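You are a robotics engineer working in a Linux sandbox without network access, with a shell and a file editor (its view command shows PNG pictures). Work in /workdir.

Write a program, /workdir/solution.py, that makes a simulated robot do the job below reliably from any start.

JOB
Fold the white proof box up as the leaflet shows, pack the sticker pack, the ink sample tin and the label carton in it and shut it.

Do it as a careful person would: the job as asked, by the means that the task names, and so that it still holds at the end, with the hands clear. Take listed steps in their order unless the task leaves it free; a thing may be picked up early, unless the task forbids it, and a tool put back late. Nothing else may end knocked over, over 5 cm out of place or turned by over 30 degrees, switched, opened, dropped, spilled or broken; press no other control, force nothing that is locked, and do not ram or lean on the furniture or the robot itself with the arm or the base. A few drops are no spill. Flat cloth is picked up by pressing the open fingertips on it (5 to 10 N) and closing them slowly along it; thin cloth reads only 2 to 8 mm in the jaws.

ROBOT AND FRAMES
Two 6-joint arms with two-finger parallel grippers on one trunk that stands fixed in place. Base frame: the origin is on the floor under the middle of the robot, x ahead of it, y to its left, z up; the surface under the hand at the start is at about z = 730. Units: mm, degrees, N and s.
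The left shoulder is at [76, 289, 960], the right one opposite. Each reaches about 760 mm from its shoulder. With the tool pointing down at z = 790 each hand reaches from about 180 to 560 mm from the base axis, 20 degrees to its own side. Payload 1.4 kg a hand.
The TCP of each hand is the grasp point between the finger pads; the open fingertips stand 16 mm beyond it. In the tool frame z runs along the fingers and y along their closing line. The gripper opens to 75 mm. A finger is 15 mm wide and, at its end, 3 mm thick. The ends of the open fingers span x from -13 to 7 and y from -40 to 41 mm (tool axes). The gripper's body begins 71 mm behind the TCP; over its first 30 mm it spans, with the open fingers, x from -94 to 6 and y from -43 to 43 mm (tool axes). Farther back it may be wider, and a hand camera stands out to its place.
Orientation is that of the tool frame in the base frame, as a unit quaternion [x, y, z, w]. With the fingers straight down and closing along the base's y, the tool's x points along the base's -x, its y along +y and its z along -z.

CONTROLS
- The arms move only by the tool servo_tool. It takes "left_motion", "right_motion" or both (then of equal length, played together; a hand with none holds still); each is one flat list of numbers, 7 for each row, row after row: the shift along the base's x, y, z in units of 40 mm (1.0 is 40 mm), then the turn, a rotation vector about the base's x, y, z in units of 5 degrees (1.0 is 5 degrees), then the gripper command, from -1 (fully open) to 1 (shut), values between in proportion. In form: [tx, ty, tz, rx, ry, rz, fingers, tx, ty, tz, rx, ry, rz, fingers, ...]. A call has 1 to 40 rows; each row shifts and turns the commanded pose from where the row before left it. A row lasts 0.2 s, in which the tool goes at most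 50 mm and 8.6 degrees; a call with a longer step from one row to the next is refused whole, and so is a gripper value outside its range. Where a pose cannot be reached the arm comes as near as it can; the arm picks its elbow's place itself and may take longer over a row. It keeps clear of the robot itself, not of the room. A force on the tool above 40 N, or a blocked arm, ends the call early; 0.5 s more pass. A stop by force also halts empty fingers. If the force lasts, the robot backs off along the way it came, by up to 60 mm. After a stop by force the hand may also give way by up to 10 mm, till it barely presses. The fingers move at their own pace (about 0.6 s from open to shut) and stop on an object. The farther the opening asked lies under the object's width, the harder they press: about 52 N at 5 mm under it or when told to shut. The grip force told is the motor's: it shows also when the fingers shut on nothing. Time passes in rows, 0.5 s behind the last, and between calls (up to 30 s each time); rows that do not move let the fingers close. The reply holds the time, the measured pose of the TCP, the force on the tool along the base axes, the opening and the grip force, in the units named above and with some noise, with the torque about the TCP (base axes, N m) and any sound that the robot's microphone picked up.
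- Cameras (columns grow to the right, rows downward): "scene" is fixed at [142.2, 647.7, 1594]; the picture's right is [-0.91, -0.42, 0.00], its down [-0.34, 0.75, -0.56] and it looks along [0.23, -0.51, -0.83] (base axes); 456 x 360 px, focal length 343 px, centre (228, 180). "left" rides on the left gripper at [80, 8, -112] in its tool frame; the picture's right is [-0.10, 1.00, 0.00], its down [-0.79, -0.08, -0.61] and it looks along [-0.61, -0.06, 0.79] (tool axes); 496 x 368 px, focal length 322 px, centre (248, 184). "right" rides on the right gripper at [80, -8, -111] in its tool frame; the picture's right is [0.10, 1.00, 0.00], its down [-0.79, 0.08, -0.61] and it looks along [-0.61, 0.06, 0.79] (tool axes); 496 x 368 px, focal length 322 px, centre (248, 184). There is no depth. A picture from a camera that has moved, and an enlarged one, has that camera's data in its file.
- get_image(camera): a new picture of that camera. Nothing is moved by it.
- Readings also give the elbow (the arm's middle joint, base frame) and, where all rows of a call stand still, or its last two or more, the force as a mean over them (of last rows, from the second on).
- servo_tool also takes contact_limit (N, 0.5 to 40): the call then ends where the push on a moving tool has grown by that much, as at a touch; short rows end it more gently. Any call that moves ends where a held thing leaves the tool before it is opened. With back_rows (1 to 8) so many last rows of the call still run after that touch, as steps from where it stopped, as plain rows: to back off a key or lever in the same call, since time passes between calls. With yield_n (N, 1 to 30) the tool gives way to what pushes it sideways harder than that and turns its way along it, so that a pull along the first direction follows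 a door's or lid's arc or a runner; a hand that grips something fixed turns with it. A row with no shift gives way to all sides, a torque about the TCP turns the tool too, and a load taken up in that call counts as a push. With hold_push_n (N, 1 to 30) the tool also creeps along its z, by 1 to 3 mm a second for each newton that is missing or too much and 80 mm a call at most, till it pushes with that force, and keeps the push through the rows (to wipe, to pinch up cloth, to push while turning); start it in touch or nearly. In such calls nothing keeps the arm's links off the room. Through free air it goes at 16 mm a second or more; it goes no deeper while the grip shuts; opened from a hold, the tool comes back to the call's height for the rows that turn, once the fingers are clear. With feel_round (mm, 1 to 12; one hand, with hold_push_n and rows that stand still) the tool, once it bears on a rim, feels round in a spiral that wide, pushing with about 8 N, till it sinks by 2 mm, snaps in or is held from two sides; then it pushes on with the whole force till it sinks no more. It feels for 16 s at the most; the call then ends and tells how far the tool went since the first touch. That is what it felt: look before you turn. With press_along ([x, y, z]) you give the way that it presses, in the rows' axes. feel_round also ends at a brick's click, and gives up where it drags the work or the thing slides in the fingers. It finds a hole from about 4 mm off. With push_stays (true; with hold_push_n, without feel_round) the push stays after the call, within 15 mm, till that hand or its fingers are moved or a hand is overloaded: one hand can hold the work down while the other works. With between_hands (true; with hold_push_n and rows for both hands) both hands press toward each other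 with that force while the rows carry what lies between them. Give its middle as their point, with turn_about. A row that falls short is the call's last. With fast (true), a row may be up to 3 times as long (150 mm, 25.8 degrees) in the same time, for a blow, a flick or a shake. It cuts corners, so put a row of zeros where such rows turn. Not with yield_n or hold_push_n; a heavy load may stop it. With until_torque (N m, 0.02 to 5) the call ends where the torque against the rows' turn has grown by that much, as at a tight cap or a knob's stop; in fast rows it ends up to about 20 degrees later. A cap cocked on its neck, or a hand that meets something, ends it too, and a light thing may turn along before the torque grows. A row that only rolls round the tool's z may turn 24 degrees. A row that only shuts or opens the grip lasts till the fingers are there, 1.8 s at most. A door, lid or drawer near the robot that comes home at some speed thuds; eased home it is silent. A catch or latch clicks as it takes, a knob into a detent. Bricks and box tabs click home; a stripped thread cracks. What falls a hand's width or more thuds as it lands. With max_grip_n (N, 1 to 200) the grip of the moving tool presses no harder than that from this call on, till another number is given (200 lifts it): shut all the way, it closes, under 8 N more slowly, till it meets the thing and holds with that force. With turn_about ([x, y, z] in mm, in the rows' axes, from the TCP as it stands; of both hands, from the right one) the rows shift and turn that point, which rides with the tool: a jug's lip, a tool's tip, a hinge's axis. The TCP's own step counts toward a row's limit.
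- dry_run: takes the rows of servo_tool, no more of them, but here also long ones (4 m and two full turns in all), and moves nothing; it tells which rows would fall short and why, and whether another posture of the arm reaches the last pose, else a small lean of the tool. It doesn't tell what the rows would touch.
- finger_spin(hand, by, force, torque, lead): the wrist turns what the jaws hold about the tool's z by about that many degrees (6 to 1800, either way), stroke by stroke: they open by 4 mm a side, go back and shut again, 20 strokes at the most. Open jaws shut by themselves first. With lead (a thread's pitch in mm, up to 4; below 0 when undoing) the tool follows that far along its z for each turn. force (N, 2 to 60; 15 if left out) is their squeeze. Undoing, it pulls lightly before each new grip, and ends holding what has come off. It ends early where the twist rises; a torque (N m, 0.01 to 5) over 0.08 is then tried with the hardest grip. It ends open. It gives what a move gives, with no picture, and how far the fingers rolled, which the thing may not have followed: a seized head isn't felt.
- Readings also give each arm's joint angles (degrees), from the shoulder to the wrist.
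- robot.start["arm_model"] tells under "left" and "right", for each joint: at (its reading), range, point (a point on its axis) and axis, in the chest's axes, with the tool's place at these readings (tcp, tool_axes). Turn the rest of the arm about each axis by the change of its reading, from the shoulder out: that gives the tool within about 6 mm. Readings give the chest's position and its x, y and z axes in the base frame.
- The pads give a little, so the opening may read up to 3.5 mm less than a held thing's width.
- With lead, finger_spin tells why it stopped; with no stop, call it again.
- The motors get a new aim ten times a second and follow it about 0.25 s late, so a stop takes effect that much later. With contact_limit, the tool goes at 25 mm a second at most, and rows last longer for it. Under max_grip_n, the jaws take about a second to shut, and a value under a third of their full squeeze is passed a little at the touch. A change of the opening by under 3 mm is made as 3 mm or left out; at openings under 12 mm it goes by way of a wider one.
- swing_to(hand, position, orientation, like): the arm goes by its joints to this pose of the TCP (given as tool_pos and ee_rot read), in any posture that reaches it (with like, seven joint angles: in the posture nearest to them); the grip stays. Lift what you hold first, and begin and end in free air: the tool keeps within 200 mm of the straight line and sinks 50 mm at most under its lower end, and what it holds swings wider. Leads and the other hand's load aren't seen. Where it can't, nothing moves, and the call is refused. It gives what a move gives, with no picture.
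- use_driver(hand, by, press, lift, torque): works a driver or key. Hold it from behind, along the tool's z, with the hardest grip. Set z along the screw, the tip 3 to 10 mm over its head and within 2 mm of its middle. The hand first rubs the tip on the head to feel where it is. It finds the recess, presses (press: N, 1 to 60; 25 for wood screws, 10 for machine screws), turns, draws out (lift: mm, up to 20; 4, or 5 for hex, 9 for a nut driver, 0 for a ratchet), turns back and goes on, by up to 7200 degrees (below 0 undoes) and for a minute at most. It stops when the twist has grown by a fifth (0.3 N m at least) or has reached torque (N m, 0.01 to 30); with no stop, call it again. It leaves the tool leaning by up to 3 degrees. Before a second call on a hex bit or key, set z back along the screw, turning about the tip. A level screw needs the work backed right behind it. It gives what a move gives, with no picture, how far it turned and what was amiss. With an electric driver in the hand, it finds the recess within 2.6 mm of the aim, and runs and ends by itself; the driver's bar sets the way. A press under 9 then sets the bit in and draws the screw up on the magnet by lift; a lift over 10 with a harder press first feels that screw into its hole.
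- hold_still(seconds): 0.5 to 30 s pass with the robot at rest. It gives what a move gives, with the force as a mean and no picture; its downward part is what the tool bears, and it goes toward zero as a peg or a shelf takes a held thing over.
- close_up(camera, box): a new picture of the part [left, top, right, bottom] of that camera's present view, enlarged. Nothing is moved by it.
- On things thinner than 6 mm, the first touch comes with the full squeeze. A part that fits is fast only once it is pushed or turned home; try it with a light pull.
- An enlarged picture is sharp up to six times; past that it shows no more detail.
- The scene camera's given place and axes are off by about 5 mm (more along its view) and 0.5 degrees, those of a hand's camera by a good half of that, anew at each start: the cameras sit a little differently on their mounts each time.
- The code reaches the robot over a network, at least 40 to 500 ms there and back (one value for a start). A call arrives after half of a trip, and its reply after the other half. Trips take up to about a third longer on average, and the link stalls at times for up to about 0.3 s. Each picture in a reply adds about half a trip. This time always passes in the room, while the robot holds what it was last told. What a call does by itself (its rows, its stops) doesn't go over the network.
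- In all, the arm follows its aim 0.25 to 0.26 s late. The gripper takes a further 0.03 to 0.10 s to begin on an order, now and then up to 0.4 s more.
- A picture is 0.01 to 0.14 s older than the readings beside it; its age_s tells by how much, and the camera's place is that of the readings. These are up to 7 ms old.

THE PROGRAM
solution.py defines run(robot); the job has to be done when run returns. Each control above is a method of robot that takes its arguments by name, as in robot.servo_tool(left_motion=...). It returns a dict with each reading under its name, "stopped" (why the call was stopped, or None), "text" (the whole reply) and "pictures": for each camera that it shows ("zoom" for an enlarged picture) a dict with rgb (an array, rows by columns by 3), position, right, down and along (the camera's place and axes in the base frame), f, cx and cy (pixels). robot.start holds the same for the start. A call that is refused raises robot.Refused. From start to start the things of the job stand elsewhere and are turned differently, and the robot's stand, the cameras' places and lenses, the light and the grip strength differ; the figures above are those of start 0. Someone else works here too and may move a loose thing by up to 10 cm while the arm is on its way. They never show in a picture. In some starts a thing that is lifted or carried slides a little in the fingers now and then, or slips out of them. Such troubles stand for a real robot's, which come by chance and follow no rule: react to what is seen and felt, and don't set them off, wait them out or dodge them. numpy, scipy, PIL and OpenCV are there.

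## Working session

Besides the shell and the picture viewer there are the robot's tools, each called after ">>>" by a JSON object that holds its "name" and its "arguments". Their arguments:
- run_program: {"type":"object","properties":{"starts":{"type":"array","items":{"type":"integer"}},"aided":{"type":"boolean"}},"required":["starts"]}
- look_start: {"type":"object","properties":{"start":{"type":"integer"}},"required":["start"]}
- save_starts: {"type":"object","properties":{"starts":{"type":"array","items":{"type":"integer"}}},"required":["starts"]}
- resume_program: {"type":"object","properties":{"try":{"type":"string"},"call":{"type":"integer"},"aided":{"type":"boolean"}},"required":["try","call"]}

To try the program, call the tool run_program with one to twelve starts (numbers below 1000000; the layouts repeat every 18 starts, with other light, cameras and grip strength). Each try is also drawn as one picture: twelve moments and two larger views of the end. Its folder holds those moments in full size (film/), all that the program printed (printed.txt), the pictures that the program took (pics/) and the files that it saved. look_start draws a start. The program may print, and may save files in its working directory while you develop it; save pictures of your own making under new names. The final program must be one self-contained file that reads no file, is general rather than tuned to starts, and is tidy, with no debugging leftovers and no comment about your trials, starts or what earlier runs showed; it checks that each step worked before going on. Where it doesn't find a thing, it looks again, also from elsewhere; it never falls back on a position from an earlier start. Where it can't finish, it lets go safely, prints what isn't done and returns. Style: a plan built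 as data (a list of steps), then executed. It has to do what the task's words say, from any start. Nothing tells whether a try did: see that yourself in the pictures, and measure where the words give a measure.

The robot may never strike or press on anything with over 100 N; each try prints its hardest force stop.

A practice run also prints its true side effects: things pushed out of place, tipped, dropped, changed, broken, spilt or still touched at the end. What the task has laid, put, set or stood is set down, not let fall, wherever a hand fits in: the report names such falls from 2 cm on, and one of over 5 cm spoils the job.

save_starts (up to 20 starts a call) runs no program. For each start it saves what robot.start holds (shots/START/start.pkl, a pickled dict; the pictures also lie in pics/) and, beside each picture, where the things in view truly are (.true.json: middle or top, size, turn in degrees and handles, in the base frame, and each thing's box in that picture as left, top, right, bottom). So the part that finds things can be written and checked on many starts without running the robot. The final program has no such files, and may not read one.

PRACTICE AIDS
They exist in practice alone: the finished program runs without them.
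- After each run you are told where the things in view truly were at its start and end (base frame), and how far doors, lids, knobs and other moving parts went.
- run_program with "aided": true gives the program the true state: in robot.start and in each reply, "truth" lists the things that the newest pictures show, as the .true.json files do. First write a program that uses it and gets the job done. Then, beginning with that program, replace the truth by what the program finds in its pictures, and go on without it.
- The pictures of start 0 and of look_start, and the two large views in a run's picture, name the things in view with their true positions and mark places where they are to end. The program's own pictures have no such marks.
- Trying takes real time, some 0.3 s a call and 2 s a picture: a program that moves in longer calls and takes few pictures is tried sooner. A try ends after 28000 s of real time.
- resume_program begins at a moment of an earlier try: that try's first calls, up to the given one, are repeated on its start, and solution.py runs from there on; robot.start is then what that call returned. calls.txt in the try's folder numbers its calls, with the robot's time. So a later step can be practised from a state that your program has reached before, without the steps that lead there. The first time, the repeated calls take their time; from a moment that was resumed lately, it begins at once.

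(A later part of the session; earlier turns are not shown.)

```bash
cd /workdir; ls runs | tail -15; wc -l src/*; cat dev/s.sh; cat dev/f.sh
```

```text
104_start45
104_start46
104_start47
105_start48
105_start49
105_start50
105_start51
105_start52
105_start53
105_start55
105_start56
105_start58
105_start59
105_start64
105_start65
    14 src/0_head.py
    80 src/1_geometry.py
   174 src/2_arms.py
    95 src/3_box.py
   269 src/4a_vision.py
   107 src/4b_survey.py
   282 src/5_hands.py
   132 src/6_eyes.py
   262 src/7_folding.py
   167 src/8_lid.py
    98 src/8b_packing.py
   258 src/9_job.py
  1938 total
#!/bin/bash
# s.sh RUNDIR FROMSTEP N   short log from the end of a step on
awk -v s="$2" 'f{print} $1=="==" && $4==s{f=1}' /workdir/runs/$1/log.txt | grep -v "^    \|^  File\|^Traceback\|^$\|^~\|^\^" | sed 's/  */ /g; s/\[ /[/g; s/ p[0-9]*-/ p/; s/; the commanded pose is now the measured one//; s/ (the readings are from after the stop)//; s/ t[0-9][0-9]* / /; s/ e\[[^]]*\]//; s/stopped in row [0-9]* //; s/the force on the tool passed its limit at//; s/\.[0-9]* / /g' | grep -v "held thing left" | cut -c1-${W:-120} | head -${3:-40}
#!/bin/bash
for r in "$@"; do echo == $r; grep -v "^    \|^  File\|^Traceback\|^$" /workdir/runs/$r/log.txt | sed 's/  */ /g; s/\[ /[/g; s/ p[0-9]* / /; s/; the commanded pose is now the measured one//; s/ (the readings are from after the stop)//' | cut -c1-${W:-140} | tail -${N:-50}; done
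```

```bash
cd /workdir; cat src/9_job.py
```

```text
# ---------------------------------------------------------------- the job

SPOTS, YAWS = list(product(range(300, 521, 20), range(0, 341, 20))), np.arange(-22.5, 46, 7.5)
TURNED = {name: 85 if 'back' in name else 78 for name in EARS}     # short of this an ear catches the wall that rises against it
SLIPS = vec((10, -8, -3), (-10, 8, 3), (10, 8, 3), (-10, -8, -3))


class Job(Packer):
    """The steps of the plan, each with its check."""

    def served(self, pose, needs):
        """For how many of these actions in a row, each with its folds, the hands would reach if the box lay there."""
        real = self.box
        if any(np.linalg.norm(pose - other) < 25 for other in self.shunned) and needs[0][1] not in (Job.carry, Job.slide):
            return 0
        try:
            for count, (angles, act, *args) in enumerate(needs):
                self.box = real.moved(pose).bent(angles)
                if not self.feasible(act.reach(self, *args)):
                    return count
            return len(needs)
        finally:
            self.box = real

    def route(self, needs):
        """The next stop on the way to the nearest free place that serves best, or None, and how many of the actions that serves."""
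        here, things = self.box.pose, cKDTree(self.things[:, :2])
        rims = self.box.frame().inv()(self.box.rims())

        def clearance(pose):
            F = planar(*pose)
            points = F(rims)
            return min(things.query(points[:, :2])[0].min(), F([(0, 0, 0), (0, 70, 0)])[:, 0].min() - self.edge - 40,
                       points[:, 0].min() - 100, self.wall + 20 - points[:, 1].max())
        least, best, first = min(16, clearance(here) - 2), (self.served(here, needs), 1), None
        places = np.array([(*spot, yaw) for spot in SPOTS for yaw in (YAWS if self.handles() else here[2:])])
        for pose in sorted(places, key=lambda pose: np.linalg.norm((pose - here) * (1, 1, 2.5))):
            if best == (len(needs), 1):
                break
            count = self.served(pose, needs) if clearance(pose) > 20 else 0
            for margin in (1, .4, 0):
                if (count, margin) > best and all(self.served(pose + margin * slip, needs[:count]) == count for slip in SLIPS):
                    for stop in (np.r_[here[:2], pose[2]], np.r_[pose[:2], here[2]], pose):
                        if min(map(clearance, np.r_[np.linspace(here, stop, 8), np.linspace(stop, pose, 8)])) > least:
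                            best, first = (count, margin), stop
        return first, best[0]

    def bring(self, *needs):
        """Moves the box until the hands reach for these actions, or for as many of the first ones as they can anywhere."""
        for _ in range(7):
            stop, count = self.route(needs)
            if not count:
                raise Trouble('there is no place on the table where the hands reach the box')
            if stop is None:
                return
            needs = needs[:count]
            ways = [({}, act, arm, self.box.pose + part * (stop - self.box.pose))
                    for act in (Job.carry, Job.slide) for part in (1, .5) for arm in self.arms]
            _, act, arm, stop = next((way for way in ways if self.served(self.box.pose, [way])), ways[-1])
            self.park(self.other(arm))
            act(self, arm, stop)
            self.look(arm)
        raise Trouble('the box does not come to where the hands reach it')

    def fold_up(self, name, rest):
        """Folds a panel until it stays at this angle."""
        top, arm, laid = max(52, rest / SPRING + 2), self.left, []
        strokes = [({name: 0}, Job.ratchet, arm, name, top), ({name: 50}, Job.roll, arm, name, top), ({name: 70}, Job.lay, arm, name, top)]
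        for tries in range(18):
            now = self.box.angle[name]
            if now > rest - 3 - len(laid):
                return
            stage = int(now > 45) + int(now > 64)
            self.bring(*strokes[stage:1 + int(rest > 48) + int(rest > 67)])
            self.park(self.right)
            strokes[stage][1](self, arm, name, min(top + (6 + sum(laid)) * (stage == 2), 174))
            self.look(arm, name, at=(*HINGES[name][1], 0))
            if stage == 2:
                laid.append(min(12, (rest - self.box.angle[name]) / SPRING))
            elif self.box.angle[name] < now + 4:
                self.failed.append(self.chosen)
        raise Trouble(f'the {name} does not stay up')

    def turn_ears(self):
        left, right = self.arms
        holds = {name: (right, list(product((-60, 0, 60), (-112, -168))), (Job.roll_ear, left, name)) for name in EARS}
        self.bounds = {**dict.fromkeys(SIDES, (51, 102)), **dict.fromkeys(EARS, (-33, 15)), **self.bounds}
        self.look(left, *EARS, farther=80)
        for name in EARS * 3:
            if self.box.angle[name] < TURNED[name]:
                self.bring(*(({}, Job.hold, *holds[ear]) for ear in sorted(EARS, key=name.__ne__) if self.box.angle[ear] < TURNED[ear]))
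                self.park(left)
                self.hold(*holds[name])
                self.roll_ear(left, name)
                self.park(left)
                self.let_go(right)
                self.park(right)
                self.look(left, name, HINGES[name][0], at=(*np.multiply(HINGES[name][1], (.65, 1)), 25))
        if min(self.box.angle[name] for name in EARS) < 76:
            raise Trouble('an ear does not stay in')

    def lock_front(self):
        left, right = self.arms
        lift, roll = ((Job.hold, left, [(0, 20), (0, 45)], (act, right)) for act in (Job.lift_front, Job.roll_front))
        for _ in range(7):
            if self.box.angle['front wall'] > 82:
                return
            if self.box.angle['front wall'] < 30:
                self.fold_up('inner wall', 19)
                self.bring(({}, *lift), ({'front wall': 54}, *roll))
            else:
                self.bring(({}, *roll))
            _, *hold, (act, _) = lift if self.box.angle['front wall'] < 30 else roll
            self.park(right)
            self.hold(*hold, (act, right))
            self.sounds = ''
            act(self, right)
            if act is Job.roll_front and 6 < right.opening < PINCHED + 1 and not self.clicked():
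                self.box = self.box.bent({**TRAY, 'wall top': 58, 'inner wall': 122})
                self.let_go(left)
                with suppress(Trouble):
                    self.look(left, at=(0, 30, 0))
                    self.press_top(left, right)
                self.park(left)
            self.let_go(right, 26 if self.clicked() else OPEN)
            self.leave()
            self.box = self.box.bent(TRAY if self.clicked() else {})
            self.look(left, 'front wall', *['inner wall', *SIDES] * (not self.clicked()), at=(0, -60, 20), farther=50)
        raise Trouble('the tabs do not click home')

    def lid_work(self, stage):
        """The actions at the box from a stage on: lifting the lid, swinging it up, packing, shutting."""
        left, right = self.arms
        stages = [[({}, Job.lift_lid, left)], [(LIFTED, Job.swing_lid, left), ({}, Job.hold_floor, right)],
                  [(RAISED, Job.transfer, right, name) for name in self.items if self.within_reach(name)],
                  [(RAISED, Job.hold_front, right), (RAISED, Job.lower_lid, left)]]
        return chain(*stages[stage:])

    def look_at_lid(self):
        self.park(self.left)
        self.look(self.right, 'back wall', 'lid', 'lid flap', at=(0, 80, 40), farther=70)

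    def raise_lid(self):
        left, right = self.arms
        for _ in range(5):
            height = on_lid(self.box.angle['back wall'], self.box.angle['lid'], 144)[1]
            if height > 130 and self.box.angle['back wall'] > 28:
                return
            stage = int(height > 32 and self.box.angle['back wall'] > 7)
            self.bring(*self.lid_work(stage))
            self.park(left)
            self.hold_floor(right)
            (self.lift_lid, self.swing_lid)[stage](left)
            self.box = self.box.bent((LIFTED, RAISED)[stage])
            self.let_go(right)
            self.look_at_lid()
        raise Trouble('the lid does not stay up')

    def within_reach(self, name):
        return any(self.right.solve(grasp(self.items[name], *how).shifted(60 * Z))[1] > 3
                   for how in product(range(0, 360, 180 if ITEMS[name].width < ITEMS[name].length else 30), range(-40, 41, 10), (0, -8, 8)))

    def pack(self):
        """Packs the items in their order; one that lies too far comes last, and is drawn nearer first."""
        for name in sorted(self.items, key=lambda name: not self.within_reach(name)):
            for tries in range(8):
                self.park(self.left)
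                self.seek_item(name)
                place = self.items[name]
                if self.inside(place) and (tries > 3 or np.linalg.norm(self.box.frame().inv()(place[:3])[:2] - ITEMS[name].spot) < 18):
                    break
                if self.within_reach(name):
                    self.look(self.right)
                    self.bring(({}, Job.transfer, self.right, name), *self.lid_work(2))
                    self.park(self.left)
                    self.transfer(self.right, name)
                else:
                    self.draw_near(self.right, name)
            else:
                raise Trouble(f'the {name} is not in the box')
            del self.items[name]
            self.list_things()

    def is_shut(self):
        return self.box.angle['back wall'] + self.box.angle['lid'] > 172

    def shut(self):
        left, right = self.arms
        self.list_things()
        if self.is_shut():
            return
        self.bring(*self.lid_work(3))
        self.look_at_lid()
        try:
            self.hold_front(right)
            self.lower_lid(left)
            self.tuck_flap(right, left)
            self.press_lid(right)
        finally:
            self.things = np.concatenate([self.things, *(self.box.bent({'back wall': 50, 'lid': lid}).raised() for lid in (20, 40, 60))])
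        self.leave()
        self.wait(10)
        self.look_at_lid()
        if not self.is_shut():
            raise Trouble('the lid does not stay shut')

    def leave(self):
        """Lets go of whatever the hands touch, and takes them away."""
        for arm in sorted(self.arms, key=lambda arm: -lowest(arm.true())) * 2:
            with suppress(Trouble, self.robot.Refused):
                if lowest(arm.true()) < CRUISE - 10:
                    self.let_go(arm, min(OPEN, arm.opening + 20))
                self.park(arm)

    def attempt(self, creases, step, *args):
        """Does a step; after trouble the hands let go, the box is looked at anew, and the step is begun again elsewhere."""
        self.failed, self.shunned = [], []
        for tries_left in (3, 2, 1, 0):
            try:
                if self.shunned and 'lid' in creases:
                    self.look_at_lid()
                elif self.shunned and creases:
                    self.look(self.left, *creases)
                return step(self, *args)
            except (Trouble, self.robot.Refused) as trouble:
                if not tries_left:
                    raise
                print(f'Once more, since {trouble}')
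                self.failed.append(self.chosen)
                self.shunned.append(self.box.pose)
                self.leave()


PLAN = [    # what is done, the creases that it works on, and how it is done
    ('find the blank and map the table', [], Job.survey),
    ('stand the right side up', ['right side'], Job.fold_up, 'right side', 86),
    ('stand the left side up', ['left side'], Job.fold_up, 'left side', 86),
    ('turn the four ears in', SIDES + EARS, Job.turn_ears),
    ('roll the front wall over the ears and lock it', FRONT, Job.lock_front),
    ('fold the left wing of the lid', ['left lid wing'], Job.fold_up, 'left lid wing', 89),
    ('fold the right wing of the lid', ['right lid wing'], Job.fold_up, 'right lid wing', 89),
    ('fold the flap of the lid', ['lid flap'], Job.fold_up, 'lid flap', 60),
    ('raise the back wall and the lid', ['back wall', 'lid'], Job.raise_lid),
    ('pack the three items', ['back wall', 'lid'], Job.pack),
    ('shut the lid and tuck its flap in', ['back wall', 'lid'], Job.shut),
]


def run(robot):
    job = Job(robot)
    for done, (what, *how) in enumerate(PLAN):
        try:
            job.attempt(*how)
        except (Trouble, robot.Refused) as trouble:
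            print(f'Stopped, since {trouble}. Not done:', '; '.join(what for what, *_ in PLAN[done:]))
            break
        print('Done:', what)
    job.leave()
```

```bash
cd /workdir; for s in 48 49 50 51 52 53 55 56 58 59 64 65; do echo "--- $s: $(grep '^==' runs/105_start$s/log.txt | awk '{printf "%s:%s ", $4, $2}')"; grep -i "trouble\|once more" runs/105_start$s/log.txt | grep -v "^    \|^  File" | cut -c1-160 | head -8; done; head -c 1500 runs/105_start64/log.txt
```

```text
--- 48: 0:118 1:203 2:330 3:453 4:640 5:742 6:867 7:917 8:972 9:1052 trouble:1120 trouble:1120 trouble:1120 
PRINT Once more, since the left hand finds no free way
== 1120 t2276 trouble
PRINT Once more, since the left hand finds no free way
== 1120 t2276 trouble
PRINT Once more, since the left hand finds no free way
== 1120 t2276 trouble
--- 49: 0:118 1:241 2:331 3:444 4:691 5:784 6:879 7:919 8:970 9:1144 10:1226 
--- 50: 0:118 1:214 2:327 3:449 4:632 5:754 6:844 7:907 8:965 9:1053 10:1141 
--- 51: 0:110 1:320 2:416 trouble:553 3:626 4:859 5:954 6:1049 7:1097 8:1152 9:1273 trouble:1420 10:1531 
PRINT Once more, since the box does not come to where the hands reach it
== 553 t1321 trouble
PRINT Once more, since the flap does not go in
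== 1420 t2729 trouble
--- 52: 0:118 1:212 2:348 3:469 4:706 5:803 6:903 7:942 8:994 9:1076 10:1154 
--- 53: 0:118 1:247 2:346 3:494 4:661 5:736 6:825 7:875 8:930 9:1011 10:1084 
--- 55: 0:118 1:269 2:441 3:545 4:781 5:880 6:977 7:1027 8:1077 9:1172 10:1247 
--- 56: 0:114 1:304 2:438 3:555 4:714 5:813 6:902 7:941 8:995 9:1077 10:1158 
--- 58: 0:121 1:243 2:436 3:544 4:1505 5:1623 6:1746 
--- 59: 0:118 1:221 2:402 3:518 4:684 5:777 6:903 7:956 8:1008 9:1091 10:1173 
--- 64: 0:116 1:200 2:325 3:440 4:716 5:826 6:925 7:975 8:1029 trouble:1037 trouble:1054 trouble:1071 
PRINT Once more, since there is no place on the table where the hands reach the box
== 1037 t2229 trouble
PRINT Once more, since there is no place on the table where the hands reach the box
== 1054 t2287 trouble
PRINT Once more, since there is no place on the table where the hands reach the box
== 1071 t2345 trouble
--- 65: 0:118 1:195 2:300 3:413 4:555 5:663 6:769 7:807 8:860 9:945 10:1021 
    1 travel<park l [ 30.8 314.9 153.3] miss [ 0.2  1.2 -0.7] w 74.9 F [ 3.  0. -0.] dq [ 0.   0.2 -0.1 -0.1  0.4  0.2]
    choose peer<survey r [420.   0.  -5.   0.] ease 12.0
    3 travel<view r [-193.3 -216.6  241.5] miss [-2.  -0.1  2.7] w 0.0 F [ 1. -0. -1.] dq [ 0.  -0.2 -0.4  0.7 -0.3 -0.3]
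    choose peer<survey r [420. -30.  10.  20.] ease 12.0
    7 travel<view r [   1.4 -316.8  244.2] miss [-1.2 -2.2 -0.2] w 0.0 F [-1. -0. -1.] dq [-0.2  0.3 -0.6  0.9  0.4 -0. ]
    choose peer<survey r [420.   0. -20.   0.] ease 12.0
    11 travel<view r [ -95.  -502.9  199. ] miss [-0.6  1.4  0.6] w 0.0 F [ 1. -1.  1.] dq [ 0.2 -0.5  0.4 -0.2  0.2  0.5]
    choose peer<survey r [420.   0.  -5.   0.] ease 12.0
    15 travel<view r [-231.7 -463.7  240.6] miss [-0.3  1.3  1.8] w 0.0 F [-1.  1.  1.] dq [ 0.3 -0.  -0.4  0.6  0.1  0.3]
    19 travel<view r [ -42.7 -175.2  127. ] miss [-0.4  1.1  0.4] w 0.0 F [ 0. -0. -0.] dq [ 0.2  0.1 -0.3  0.3  0.2  0.2]
    23 travel<view r [-83.6 -62.6 153.2] miss [-0.4 -1.5 -0.9] w 0.0 F [-3. -3. -1.] dq [ 0.   0.  -0.   0.3  0.3 -0.2]
    27 travel<view r [-104.   -22.4  135.1] miss [-0.7  1.3 -0.6] w 0.0 F [2. 2. 1.] dq [ 0.1  0.3 -0.4  0.2 -0.2 -0.3]
    31 travel<view r [-161.6   97.5  160.5] miss [-1.9  0.   1.3] w 0.0 F [-2. -7.  0.] dq [ 0.1  0.2 -0.9  0.9 -0.3  0. ]
    35 travel<view r [-155.6   -4.8  167. ] miss [-0.8 -0.1  0.3] w 0.0 F [-0. -1. -0.] dq [ 0.1  0.1 -0.2  0.3 -0.1  0.2]
    39 travel<view r [-33.4 -55.7 113.2] miss [ 1.6 -
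```

```bash
cd /workdir; cat src/8_lid.py
```

```text
# ---------------------------------------------------------------- the lid

LID = ['lid', 'lid flap', 'left lid wing', 'right lid wing']
LIFTED, SWUNG, RAISED = {'back wall': 16, 'lid': 2}, {'back wall': 90, 'lid': 32}, {'back wall': 44, 'lid': 13}
ASTRIDE = 44    # the opening with which one finger lies on the lid and the other behind the back wall


def on_lid(wall, lid, a, off=0):
    """How far back and how high a spot of the lid's outside is, a given way from its crease."""
    spot = 86.5 + MID * 1j + 49.9 * cis(wall) + (a - (MID + off) * 1j) * cis(wall + lid * (a > 0))
    return spot.real, spot.imag


def on_flap(lid, flap, depth, off=-2):
    """The same for a spot of the flap's outside, with the back wall upright."""
    spot = complex(*on_lid(90, lid, 163.1, -MID)) + (depth - (MID + off) * 1j) * cis(90 + lid + flap)
    return spot.real, spot.imag


class Closer(Folder):
    """Raising the lid and shutting it."""

    def midline(self, yaw, lean, v, z, point=tip()):
        """The fingertips at a place over the box's middle line, the hand leaning toward the back."""
        return self.box.frame() * placed(turn(X, -lean) @ turn(Z, yaw) @ fingers(), vec(0, v, z), point)

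    @action
    def hold_floor(self, arm):
        """Presses the box's floor down with the shut fingertips, leaning away from the lid."""
        def pose(yaw, lean, z):
            return self.midline(yaw, lean, -24, z)

        def clear_of_lid(how):
            return gap(spheres(arm, arm.solve(pose(*how, 2))[0])[LIMB], self.box.bent(SWUNG).raised()) > 3 - 5 * len(self.shunned)
        how = yield Reach(arm, filter(clear_of_lid, product((90, 270), (-28, -24))), lambda *how: [pose(*how, 70), pose(*how, 2)],
                          lambda yaw, lean: 2 * lean, press=22)
        self.travel(arm, pose(*how, 20), 0, tolerance=3)
        self.move(arm, *touch(pose(*how, 2)), Way(pose(*how, 2), push=[(tip(), -22 * Z)]))

    @action
    def lift_lid(self, arm):
        """Lifts the lid by its flap, pulling it straight so that the back wall's crease gives, till it stays high enough for a finger to get under it."""
        wall, lid, flap = (self.box.angle[name] for name in ('back wall', 'lid', 'lid flap'))

        def folded(top, part):
            return self.box.bent({'back wall': wall + part * (top - wall), 'lid': lid + part * max(0, 8 - lid), 'lid flap': flap + 4 * (part > .1)})

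        def pose(flip, lean, top, part, up=0):
            R = np.array([np.cross(flip * Z, -Y), flip * Z, -Y]).T @ turn(Y, lean)
            return folded(top, part).panel('lid flap') * placed(R, vec(0, 309.5 + up, MID))
        how = yield Reach(arm, product((1, -1), (0, -15, 15), (38, 46)), lambda *how: [pose(*how, 0, 40), *(pose(*how, part) for part in (0, .5, 1))],
                          lambda flip, lean, top: .3 * abs(lean) - top)
        self.travel(arm, pose(*how, 0, 40), 30, tolerance=2)
        self.move(arm, Way(pose(*how, 0), speed=15), Way(None, 0, rows=5), max_grip_n=20)
        self.move(arm, *[Way(pose(*how, part), push=[(tip(), 6 * min(1, 3 * part) * folded(how[2], part).panel('lid').R[:, 1])], rows=1) for part in np.linspace(0, 1, 16)])
        self.wait(8)
        self.move(arm, *[Way(pose(*how, part), rows=1) for part in np.linspace(1, .5, 6)], Way(None, 36, rows=4), Way(pose(*how, .45, 45)))

    def behind(self, lean, z):
        """Where the fingertips come down behind the lid."""
        return self.midline(90, lean, on_lid(self.box.angle['back wall'], self.box.angle['lid'], 163)[0] + 26, z)

    @action
    def swing_lid(self, arm):
        """Pushes the lid up from under its far end: first the back wall rises, and once that stands the lid's crease gives."""
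        wall, lid = self.box.angle['back wall'], self.box.angle['lid']
        v, z = on_lid(wall, lid, 144, 16)
        path = [(v, max(z, 14)), *(on_lid(*angles, 144) for angles in (*np.linspace((wall + 6, lid), (86, max(lid, 18)), 8), (90, 25), SWUNG.values()))]
        lean, = yield Reach(arm, product((35, 40, 45)), lambda lean: [self.behind(35, path[0][1]), *(self.midline(90, lean, *p) for p in path[::2])],
                            lambda lean: .2 * abs(lean - 40), LID)
        self.travel(arm, self.behind(35, path[0][1]), 0, tolerance=3)
        self.move(arm, *[Way(self.midline(90, lean, *p), speed=20) for p in path])
        self.wait(12)
        back = [on_lid(*angles, 144) for angles in ((84, 24), (64, 18), (44, 12), (30, 7))]
        self.move(arm, *[Way(self.midline(90, lean, *p), speed=20) for p in back], Way(self.midline(90, 35, back[-1][0] + 30, back[-1][1])))

    @action
    def hold_front(self, arm):
        """A fingertip on the front wall's top keeps the box from sliding."""
        path = [(-80, 90), (-80, 53), (-125, 95), (-64, 85)]
        self.front = yield Reach(arm, product((90, 270), (-55, -50)), lambda *how: [self.midline(*how, *p) for p in path], lambda yaw, lean: .2 * lean)
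        self.travel(arm, self.midline(*self.front, -80, 64), 0, tolerance=1.5)
        T = self.midline(*self.front, -80, 55)
        self.move(arm, Way(T, speed=8), Way(T, push=[(tip(), -12 * Z)]))

    @action
    def lower_lid(self, arm):
        """One finger stands the back wall up and brings the lid most of the way down; the other ends as a stop behind the wall."""
        wall, lid, back = self.box.angle['back wall'], self.box.angle['lid'], self.box.frame().R[:, 1]

        def pose(lean, wall, lid, off=-4.5):
            return self.midline(90, min(lean, 190 - wall - lid), *on_lid(wall, lid, 42, off), tip(-1, ASTRIDE))
        path = [*np.linspace((wall, lid), (90, max(lid, 44)), 4), (90, 54), (90, 61), (90, 66)]
        lean, = yield Reach(arm, product((40, 45, 50)), lambda lean: [self.behind(lean, 45), *(pose(lean, *p) for p in path[::2]), pose(lean, 90, 90)],
                            lambda lean: .2 * abs(lean - 45), LID)
        self.travel(arm, self.behind(lean, 45), 0, tolerance=4)
        self.move(arm, Way(pose(lean, wall, lid, 30), ASTRIDE), Way(pose(lean, wall, lid, 6)))
        for wall, lid in path[1:]:
            force = lid / 20 * (cos(wall + lid) * Z - sin(wall + lid) * back)
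            self.track(arm, pose(lean, wall, lid), tolerance=2, push=[(tip(-1, ASTRIDE), force)])
        self.wait(8)
        self.box = self.box.bent({'back wall': 90, 'lid': 67})

    def feel_lid(self, arm):
        """Notes the box's place from where the fingers astride the lid's crease are, and tells the lid's angle."""
        B = self.box.frame()
        front, rear = B.inv()(arm.true()([tip(side, arm.opening) for side in (-1, 1)]))[:, 1:] @ (1, 1j)
        self.box = self.box.moved((*B((0, rear.real - 86.5, 0))[:2], self.box.pose[2]))
        return np.angle(-1j * (front - rear.real - 51.4j), True) - 4

    def sight_lid(self, arm, angle):
        """Notes the half-shut lid's angle, near a given one, from a picture from the side."""
        picture = self.peer(arm, self.box.frame()((0, -50, 70)), 400, 15, -20)
        fit = max((Fit(self.box.bent({'lid': angle + by}), [picture], (5, 3, 2), [6 if name in LID[:2] else 2 for name in HINGES], reaches=(7, 5, 4, 3, 2, 2))
                   for by in (-6, -3, 0, 3, 6)), key=Fit.share)
        self.box = self.box.bent({'lid': fit.box.angle['back wall'] + fit.box.angle['lid'] - 91 if fit.share() > .62 else angle})

    def follow_lid(self, arm, angle, down, forward):
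        """The way on which the hand that is astride the lid's crease takes the lid to another angle, with its fingers' forces."""
        T, B = arm.true(arm.goal), self.box.frame()
        swing = about(T(tip(1, ASTRIDE)), B.R[:, 0], angle - self.box.angle['lid'])
        self.box = self.box.bent({'lid': angle})
        return Way(swing * T, push=[(tip(-1, ASTRIDE), -down * Z), (tip(1, ASTRIDE), -forward * B.R[:, 1])], rows=5)

    def lead_flap(self, arm, holder, depth):
        """A fingertip bends the flap back, so far from its crease, and goes down with it to the front wall's top."""
        at, lid, flap = partial(self.midline, *self.front), self.box.angle['lid'], min(self.box.angle['lid flap'], 62)
        v, z = on_flap(lid, flap - 8, depth, 3)
        self.travel(arm, at(v - 16, z + 8), 0, tolerance=2)
        self.track(arm, at(v, z), tolerance=1.5)
        path = [(lid, 3, 2, on_flap(lid, flap + 10, depth), 1), (lid + 1, 2.5, 3.5, on_flap(lid + 1, 90, depth), 3),
                (lid + 2, 3, 4, on_flap(lid + 2, 103, depth - 3), 4), *((a, 4.5, 4.5, on_flap(a, 106, depth - 7), 5) for a in np.linspace(lid + 6, 80, 3))]
        for angle, down, forward, spot, push in path:
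            T = at(spot[0], max(spot[1], 56))
            self.play((holder, [self.follow_lid(holder, angle, down, forward)]), (arm, [Way(T, push=[(tip(), push * self.box.frame().R[:, 1])], rows=5)]))
            self.settle(arm, T, 3, tries=2)
            self.settle(holder, holder.true(holder.goal), 2.5, tries=2, gain=.6)
        arm.extra[:] = holder.extra[:] = 0

    def tuck_flap(self, arm, holder):
        """Brings the flap in behind the front wall while the other hand is astride the lid's crease."""
        at = partial(self.midline, *self.front)
        holder.extra[:], holder.goal = 0, holder.q
        self.move(holder, self.follow_lid(holder, self.box.angle['lid'], 3.3, 1.5))
        self.move(arm, Way(at(-80, 54), rows=3), Way(at(-84, 58)), Way(at(-135, 62)))
        for depth in (31, 26, 21):
            felt = self.feel_lid(holder)
            self.sight_lid(arm, felt)
            bias = self.box.angle['lid'] - felt
            self.lead_flap(arm, holder, depth)
            inside = self.feel_lid(holder) + bias > 76
            self.play((holder, [self.follow_lid(holder, *((86, 5, 1) if inside else (65, 3, 1.5)))]), (arm, [Way(at(-86, 62), rows=5), Way(at(-125, 72))]))
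            if inside:
                self.feel_lid(holder)
                self.box = self.box.bent({'lid': 90, 'lid flap': 86})
                return
        raise Trouble('the flap does not go in')

    @action
    def press_lid(self, arm):
        how = yield Reach(arm, product((0, 90, 180, 270), (-10, -20, -30, -40)), lambda *how: [self.midline(*how, -55, z) for z in (110, 53)],
                          lambda yaw, lean: .2 * abs(lean), LID)
        T = self.midline(*how, -55, 53)
        self.travel(arm, T.shifted(40 * Z), 0, tolerance=3)
        self.move(arm, Way(T, speed=8), Way(T, push=[(tip(), -4 * Z)]))
        self.wait(8)
        self.let_go(arm)
```

```bash
cd /workdir; cat src/5_hands.py
```

```text
# ---------------------------------------------------------------- moving the hands

OPEN = 75
STOPPED = 'the commanded pose is now the measured one'
CRUISE = 72      # the fingertips' height over the table on their way
DOWN = np.diag([-1., 1, -1])
INWARD, FORWARD = np.eye(6)[:2]     # turns of the two joints at the shoulder
PARK = {'left': [(290, 480, 900), (230, 520, 900), (150, 530, 900)], 'right': [(300, -330, 930)]}
BALLS = np.array([      # what the robot keeps clear of itself: link, middle and radius; the hand's in the tool frame
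    (5, -3, 0, 0, 20), (5, -20, 0, -45, 24), *((5, x, y, -64, 14) for x in (-86, -44, -2) for y in (-55, 55)), (5, -92, 0, -92, 15),
    (5, 88, 0, -122, 16), (5, 45, 0, -120, 14), (5, -44, 0, -110, 28), (5, -45, 0, -158, 33),
    (4, 5, 0, -25, 33), (4, 3, 0, 29, 35), (3, 52, 0, 67, 33), (3, 20, 0, 5, 47), (3, 0, 0, 0, 48),
    (2, 205, 0, 65, 39), (2, 160, 0, 57, 37), (2, 115, 0, 57, 38), (2, 61, 0, 46, 50), (2, 0, 0, 0, 52),
    *((1, 0, 0, z, 46) for z in (200, 150, 100, 50, 0)), (0, 0, 0, -10, 50)])
HAND, LIMB, UPPER = BALLS[:, 0] == 5, np.isin(BALLS[:, 0], (2, 3, 4)), BALLS[:, 0] < 2
NOBODY = np.zeros((0, 4))
BLOCKS = np.array([[(-94, -43, -101), (6, 43, -71)], [(-80, -38, -200), (-8, 38, -101)],
                   [(0, -12, -125), (70, 12, -100)], [(62, -24, -140), (106, 24, -98)]], float)
WITH_FINGERS = np.r_[BLOCKS, [[(-13, -43, -71), (7, 43, 16)]]]
CORNERS = np.array([c for low, high in BLOCKS for c in product(*zip(low, high))])


def fingers(tilt=0, lean=0, flip=1):
    """Tool axes in a crease's frame: fingers down, closing across the crease, leaned along it, then tilted inward."""
    return turn(Y, -tilt) @ turn(X, lean) @ np.array([flip * Y, flip * X, -Z]).T


def spheres(arm, q):
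    """Balls that cover the hand and its arm."""
    T, points, turns = arm.chain.links(q)
    points[5], turns[5] = T.p, T.R
    return np.c_[points[BALLS[:, 0]] + np.einsum('nij,nj->ni', turns[BALLS[:, 0]], BALLS[:, 1:4]), BALLS[:, 4]]


def occupied(arm):
    """The same where the arm is, and where it aims."""
    return np.r_[spheres(arm, arm.q), spheres(arm, arm.chain.solve(arm.command)[0])]


def silhouette(arm, other):
    """Balls within which a hand's camera may see the robot."""
    digits = [(*T((x, side * (hand.opening / 2 + y), z)), r) for hand in (arm, other) for T in [hand.true()] for side in (1, -1)
              for x, y, z, r in ((-3, 0, 8, 17), (-10, 5, -16, 26), (-20, 10, -44, 36), (-35, 18, -72, 52))]
    return np.r_[digits, spheres(other, other.q) + (0, 0, 0, 30), [(90, y, 860, 95) for y in range(-420, 421, 70)]]


def gap(A, B):
    return (cdist(A[:, :3], B[:, :3]) - A[:, 3:] - B[:, 3:].sum(1)).min(initial=999)


def body_gap(balls):
    """How far an arm keeps from the trunk, and its hand from its own shoulder."""
    outside = np.maximum(np.abs(balls[~UPPER, :3] - (64, 0, 830)) - (100, 426, 34), 0)
    return min((np.linalg.norm(outside, axis=1) - balls[~UPPER, 3]).min() - 8, gap(balls[HAND], balls[UPPER]))


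def room(T, points, blocks=BLOCKS):
    """How far the hand's body and camera keep from the table and from these points."""
    local = T.inv()(points)[:, None]
    outside = np.linalg.norm(np.maximum(np.maximum(blocks[:, 0] - local, local - blocks[:, 1]), 0), axis=2)
    return min(outside.min(initial=99), T(CORNERS)[:, 2].min() - TABLE)


def lowest(T):
    return T(np.r_[CORNERS, [tip(1, OPEN), tip(-1, OPEN)]])[:, 2].min() - TABLE


def risen(arm, T, by, way=Z):
    """A tool frame, moved up by so much or as far as the arm reaches."""
    least = min(4, body_gap(spheres(arm, arm.solve(T)[0])))
    for U in (T.shifted(rise * way) for rise in np.arange(by, 0, -12)):
        q, margin = arm.solve(U)
        if margin > 1 and body_gap(spheres(arm, q)) > least:
            return U
    return T


def aims(arm, poses, press):
    """The joints' aims while the hand presses down at the lowest of these tool frames."""
    heights = [T(tip())[2] for T in poses]
    return [arm.pressing(arm.solve(T)[0], press) for T, z in zip(poses, heights) if press and z < min(heights) + 35]


def touch(T):
    """Ways that bring the fingertips into light touch at a tool frame, so that they do not skid once they press."""
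    return Way(T.shifted(-5 * Z), speed=10), Way(rows=2)


def flat(rows):
    return [float(x) for row in rows for x in row]


# What a hand has to reach: the options, each option's tool frames and cost, the panels that it may touch, and how hard it presses down.
Reach = namedtuple('Reach', 'arm options poses cost but press', defaults=[(), 0])


def action(steps):
    """An action first yields what its hand has to reach, and goes on with the option that is chosen."""
    @wraps(steps)
    def do(self, *args):
        running = steps(self, *args)
        with suppress(StopIteration):
            self.chosen = self.choose(next(running))
            running.send(self.chosen)
    do.reach = lambda self, *args: next(steps(self, *args))
    return do


class Hands:
    """Both arms: playing motions, and choosing poses that they reach."""

    def __init__(self, robot):
        self.robot = robot
        self.left, self.right = self.arms = [Arm(robot.start, hand) for hand in ('left', 'right')]
        self.box, self.things, self.sounds = Box((420, 100, 0)), np.zeros((0, 3)), ''
        self.chosen, self.failed = None, []     # the option that was last chosen, and those that have led nowhere
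        self.shunned = []                       # places of the box where a step has failed
        self.edge, self.wall = 0, 630       # where the table begins (x), and how far to the left it is known to be free (y)

    def other(self, arm):
        return self.left if arm is self.right else self.right

    def read(self, reply):
        self.sounds += ''.join(re.findall('heard:.*', reply['text']))
        for arm in self.arms:
            arm.read(reply)
        return reply['text']

    def play(self, *parts, **options):
        """Runs (arm, ways) pairs together; tells whether they ran to their end."""
        aims = {arm: arm.command for arm, _ in parts}
        rows = {arm: arm.rows(ways) for arm, ways in parts}
        n = max(map(len, rows.values()))
        rows = {arm: r + [[0] * 6 + r[-1][6:]] * (n - len(r)) for arm, r in rows.items()}
        for i in range(0, n, 40):
            text = self.read(self.robot.servo_tool(**{arm.hand + '_motion': flat(r[i:i + 40]) for arm, r in rows.items()}, **options))
            short = re.search(r'out of reach.*?row (\d+)', text)
            if STOPPED in text:
                holding = [(arm, Way(arm.true(arm.goal), push=arm.push)) for arm in self.arms if arm.push and arm not in rows]
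                for arm in self.arms:
                    self.anchor(arm)
                for arm, way in holding:
                    self.move(arm, way)
                return False
            if short:
                for arm in rows:
                    arm.lose(aims[arm], rows[arm][:i + int(short[1])])
                return False
        return True

    def move(self, arm, *ways, **options):
        return self.play((arm, ways), **options)

    def wait(self, seconds):
        self.read(self.robot.hold_still(seconds=seconds))

    def settle(self, arm, T, tolerance, tries=3, gain=.8):
        """Aims farther as long as the fingertips fall short of a tool frame."""
        for _ in range(tries):
            if arm.miss(T) < tolerance:
                break
            arm.insist(gain)
            self.move(arm, Way(T, push=arm.push, speed=10))

    def track(self, arm, T, width=None, tolerance=2.5, push=(), **options):
        """Goes to a tool frame against a load that is not known."""
        self.move(arm, Way(T, width, push, speed=10), **options)
        self.settle(arm, T, tolerance)

    def over(self, arm, T, margin=0, cruise=CRUISE):
        """Tool frames from above the hand to above T, between which the joints take it clear of all things and of the other arm."""
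        points, beside = np.r_[self.box.raised(), self.things], occupied(self.other(arm))

        def clearance(q):
            F, balls = arm.true(q), spheres(arm, q)
            return min(lowest(F) - cruise + 20, room(F, points, WITH_FINGERS), min(gap(balls, beside), self.elbow_room(balls, points)) - margin)
        for height, lift, away in sorted(product(range(cruise, 200, 40), range(0, 33, 8), (0, 12, 24)), key=lambda way: np.dot(way, (1, 6, 4))):
            q0, q1 = (arm.solve(risen(arm, F, height - lowest(F)))[0] for F in (arm.true(), T))
            detour = -lift * FORWARD - away * INWARD
            stops = [q0, q0 + detour, q1 + detour, q1] if lift or away else [q0, q1]
            ends = [(q, clearance(q)) for q in (q0, q1)]
            path = [q for a, b in zip(stops, stops[1:]) for q in np.linspace(a, b, 2 + int(np.abs(b - a).max() / 4))]
            if all(clearance(q) > min(12, *(free + np.linalg.norm(q - end) - 2 for end, free in ends)) for q in path):
                return [arm.true(q) for q in stops]
        raise OutOfReach(f'the {arm.hand} hand finds no free way')

    def anchor(self, arm):
        """Sets the robot's aim anew where a stop has left it in doubt."""
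        T = arm.told
        arm.resync(True)
        with suppress(self.robot.Refused):
            text = self.read(self.robot.swing_to(hand=arm.hand, position=flat([T.p]), orientation=flat([Rot.from_matrix(T.R).as_quat()]),
                                                 like=flat([np.insert(arm.q, 2, 0)])))
            arm.lost = STOPPED in text

    def travel(self, arm, T, width=None, tolerance=.8, cruise=CRUISE):
        """Up, over the box and down to a tool frame."""
        for margin in (0, 0, 15, 30):
            first, *stops = self.over(arm, T, margin, cruise)
            arm.extra[:] = 0
            if arm.lost:
                self.move(arm, Way(first, speed=30))
                self.anchor(arm)
            if self.move(arm, Way(first, speed=30), *(Way(F, width, speed=36, by_joints=True) for F in stops), Way(T)):
                arm.lost |= arm.miss(T) > 9
                return self.settle(arm, T, tolerance)
        raise Trouble(f'the {arm.hand} hand is held up on its way')

    def park(self, arm):
        points = np.r_[self.box.raised(), self.things]
        T = max((Frame(place, DOWN) for place in PARK[arm.hand]), key=lambda T: min(40, room(T, points, WITH_FINGERS)))
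        if arm.miss(T) > 40:
            self.travel(arm, T, tolerance=40)

    def let_go(self, arm, width=None):
        """Eases off, opens the fingers, and draws back along them."""
        arm.extra[:] = 0
        T = arm.true()
        self.move(arm, Way(T, rows=2), Way(T, width, rows=1 if width is None else 4), max_grip_n=45)
        up = max((risen(arm, T, 72, way) for way in (-1.25 * T.R[:, 2], .9 * Z)), key=lambda U: np.linalg.norm(U.p - T.p))
        if not self.move(arm, Way(up)):
            self.move(arm, Way(up))
        self.settle(arm, up, 8)

    def elbow_room(self, balls, points):
        """How far an arm keeps from the robot's body and the wall, and its wrist and forearm from these points."""
        return min(body_gap(balls), self.wall - (balls[:, 1] + balls[:, 3]).max(), gap(balls[LIMB], points))

    def ease(self, arm, poses, points, beside, press=0):
        """How comfortably an arm takes these tool frames: degrees from joint limits, or millimetres from things and from these balls."""
        worst, postures = 12, []
        for T in poses:
            q, margin = arm.solve(T)
            x, _, z = T(tip())
            worst = min(worst, margin, x - self.edge + 12 if z < TABLE + 7 else 99)
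            if worst < 0:
                return worst - 20
            postures.append(q)
        worst = min(worst, *(room(T, points) - 3 for T in poses))
        for i, q in enumerate(postures + aims(arm, poses, press)):
            if worst > 0:
                balls = spheres(arm, q)
                worst = min(worst, self.elbow_room(balls, points if i < len(poses) else NOBODY) / 2, gap(balls, beside) / 2 - 2)
        return worst

    def passes(self, arm, poses, press=0):
        """Asks the robot whether it would go over to these tool frames and through them."""
        try:
            stops = [arm.solve(T)[0] for T in self.over(arm, poses[0])]
            path = [q for a, b in zip(stops, stops[1:]) for q in np.linspace(a, b, 2 + int(np.abs(b - a).max() / 25))[1:]]
            rows, last = [], arm.command
            for q in stops[:1] + path + [arm.solve(T)[0] for T in poses] + aims(arm, poses, press):
                T = arm.chain.links(q)[0]
                rows.append([*(T.p - last.p) / 40, *rotvec(T.R @ last.R.T) / 5, 0])
                last = T
            return 'would fall short' not in self.robot.dry_run(**{arm.hand + '_motion': flat(rows)})['text']
        except (OutOfReach, self.robot.Refused):
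            return False

    def rated(self, reach, beside):
        """Each option with its ease."""
        points = np.r_[self.box.raised(reach.but), self.things]
        return ((option, self.ease(reach.arm, reach.poses(*option), points, beside, reach.press)) for option in reach.options)

    def feasible(self, reach, beside=NOBODY):
        return any(ease > 1.5 for _, ease in self.rated(reach, beside))

    def ranked(self, reach, beside):
        """The options whose tool frames can be taken, the best first."""
        costs = {option: reach.cost(*option) - ease + 6 * self.failed.count(option) for option, ease in self.rated(reach, beside) if ease > .5}
        return sorted(costs, key=costs.get)

    def choose(self, reach):
        for option in self.ranked(reach, occupied(self.other(reach.arm)))[:12]:
            if self.passes(reach.arm, reach.poses(*option), reach.press):
                return option
        raise OutOfReach(f'the {reach.arm.hand} hand does not reach')

    def swept(self, act, arm, *args):
        """For each of the best ways to do an action, balls that cover the arm throughout it."""
        reach = act.reach(self, arm, *args)
        return [np.concatenate([spheres(arm, arm.solve(T)[0]) for T in reach.poses(*option)]) for option in self.ranked(reach, NOBODY)[:3]]
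```

```bash
cd /workdir; W=170 dev/s.sh 105_start48 9 90; echo; W=170 dev/s.sh 105_start64 8 40
```

```text
 transfer[0,-20,0,0] p138 [405 99 15.1] s0.84
 T 1096 [49 65.6][86 41.4] R[-84 85.6] lid69 p140 [-2 0 -0.1] BW=91 LID=69 FL=67
 T 1098 [48 65.8][84 41.7] R[-76 78.3] lid70 p141 [-2 -0 -0.1] BW=91 LID=70 FL=84
 T 1100 [47 65 ][84 41.4] R[-70 78.5] lid71 p142 [-2 -0 -0.1] BW=91 LID=70 FL=98
 T 1103 [46 62.9][84 42 ] R[-68 70.2] lid75 p143 [-2 -0 -0.1] BW=91 LID=73 FL=104
 T 1106 [45 61 ][84 41.4] R[-69 62.2] lid78 p144 [-2 -0 -0.1] BW=91 LID=75 FL=106
 T 1108 [44 59.4][84 41.5] R[-69 54.2] lid80 p145 [-2 -0 -0.1] BW=91 LID=78 FL=106
PRINT Once more, since the left hand finds no free way
== 1120 trouble
PRINT Once more, since the left hand finds no free way
== 1120 trouble
PRINT Once more, since the left hand finds no free way
== 1120 trouble
st):
RuntimeError: enough
end 1120 t2276

 spot 1033 stick True [524 -198 739 -19.7] in[56 -344.9]
 swing_lid[40] p131 [379 119 15.2] s0 IW=89(94)
 route transfer 0/6 transfer [379 119 15.2] -> None 52s
PRINT Once more, since there is no place on the table where the hands reach the box
== 1037 trouble
 swing_lid[40] p133 [381 119 15 ] s0 IW=89(94)
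 spot 1050 stick True [525 -197 739 161 ] in[56 -344.4]
 swing_lid[40] p135 [379 119 15.4] s0 IW=89(94)
 route transfer 0/6 transfer [379 119 15.4] -> None 49s
PRINT Once more, since there is no place on the table where the hands reach the box
== 1054 trouble
 swing_lid[40] p137 [381 119 15 ] s0 IW=89(94)
 spot 1067 stick True [525 -198 739 -19.5] in[56 -345.]
 swing_lid[40] p139 [380 119 15.2] s0 IW=89(94)
 route transfer 0/6 transfer [380 119 15.2] -> None 53s
PRINT Once more, since there is no place on the table where the hands reach the box
== 1071 trouble
st):
RuntimeError: enough
end 1071 t2345
```

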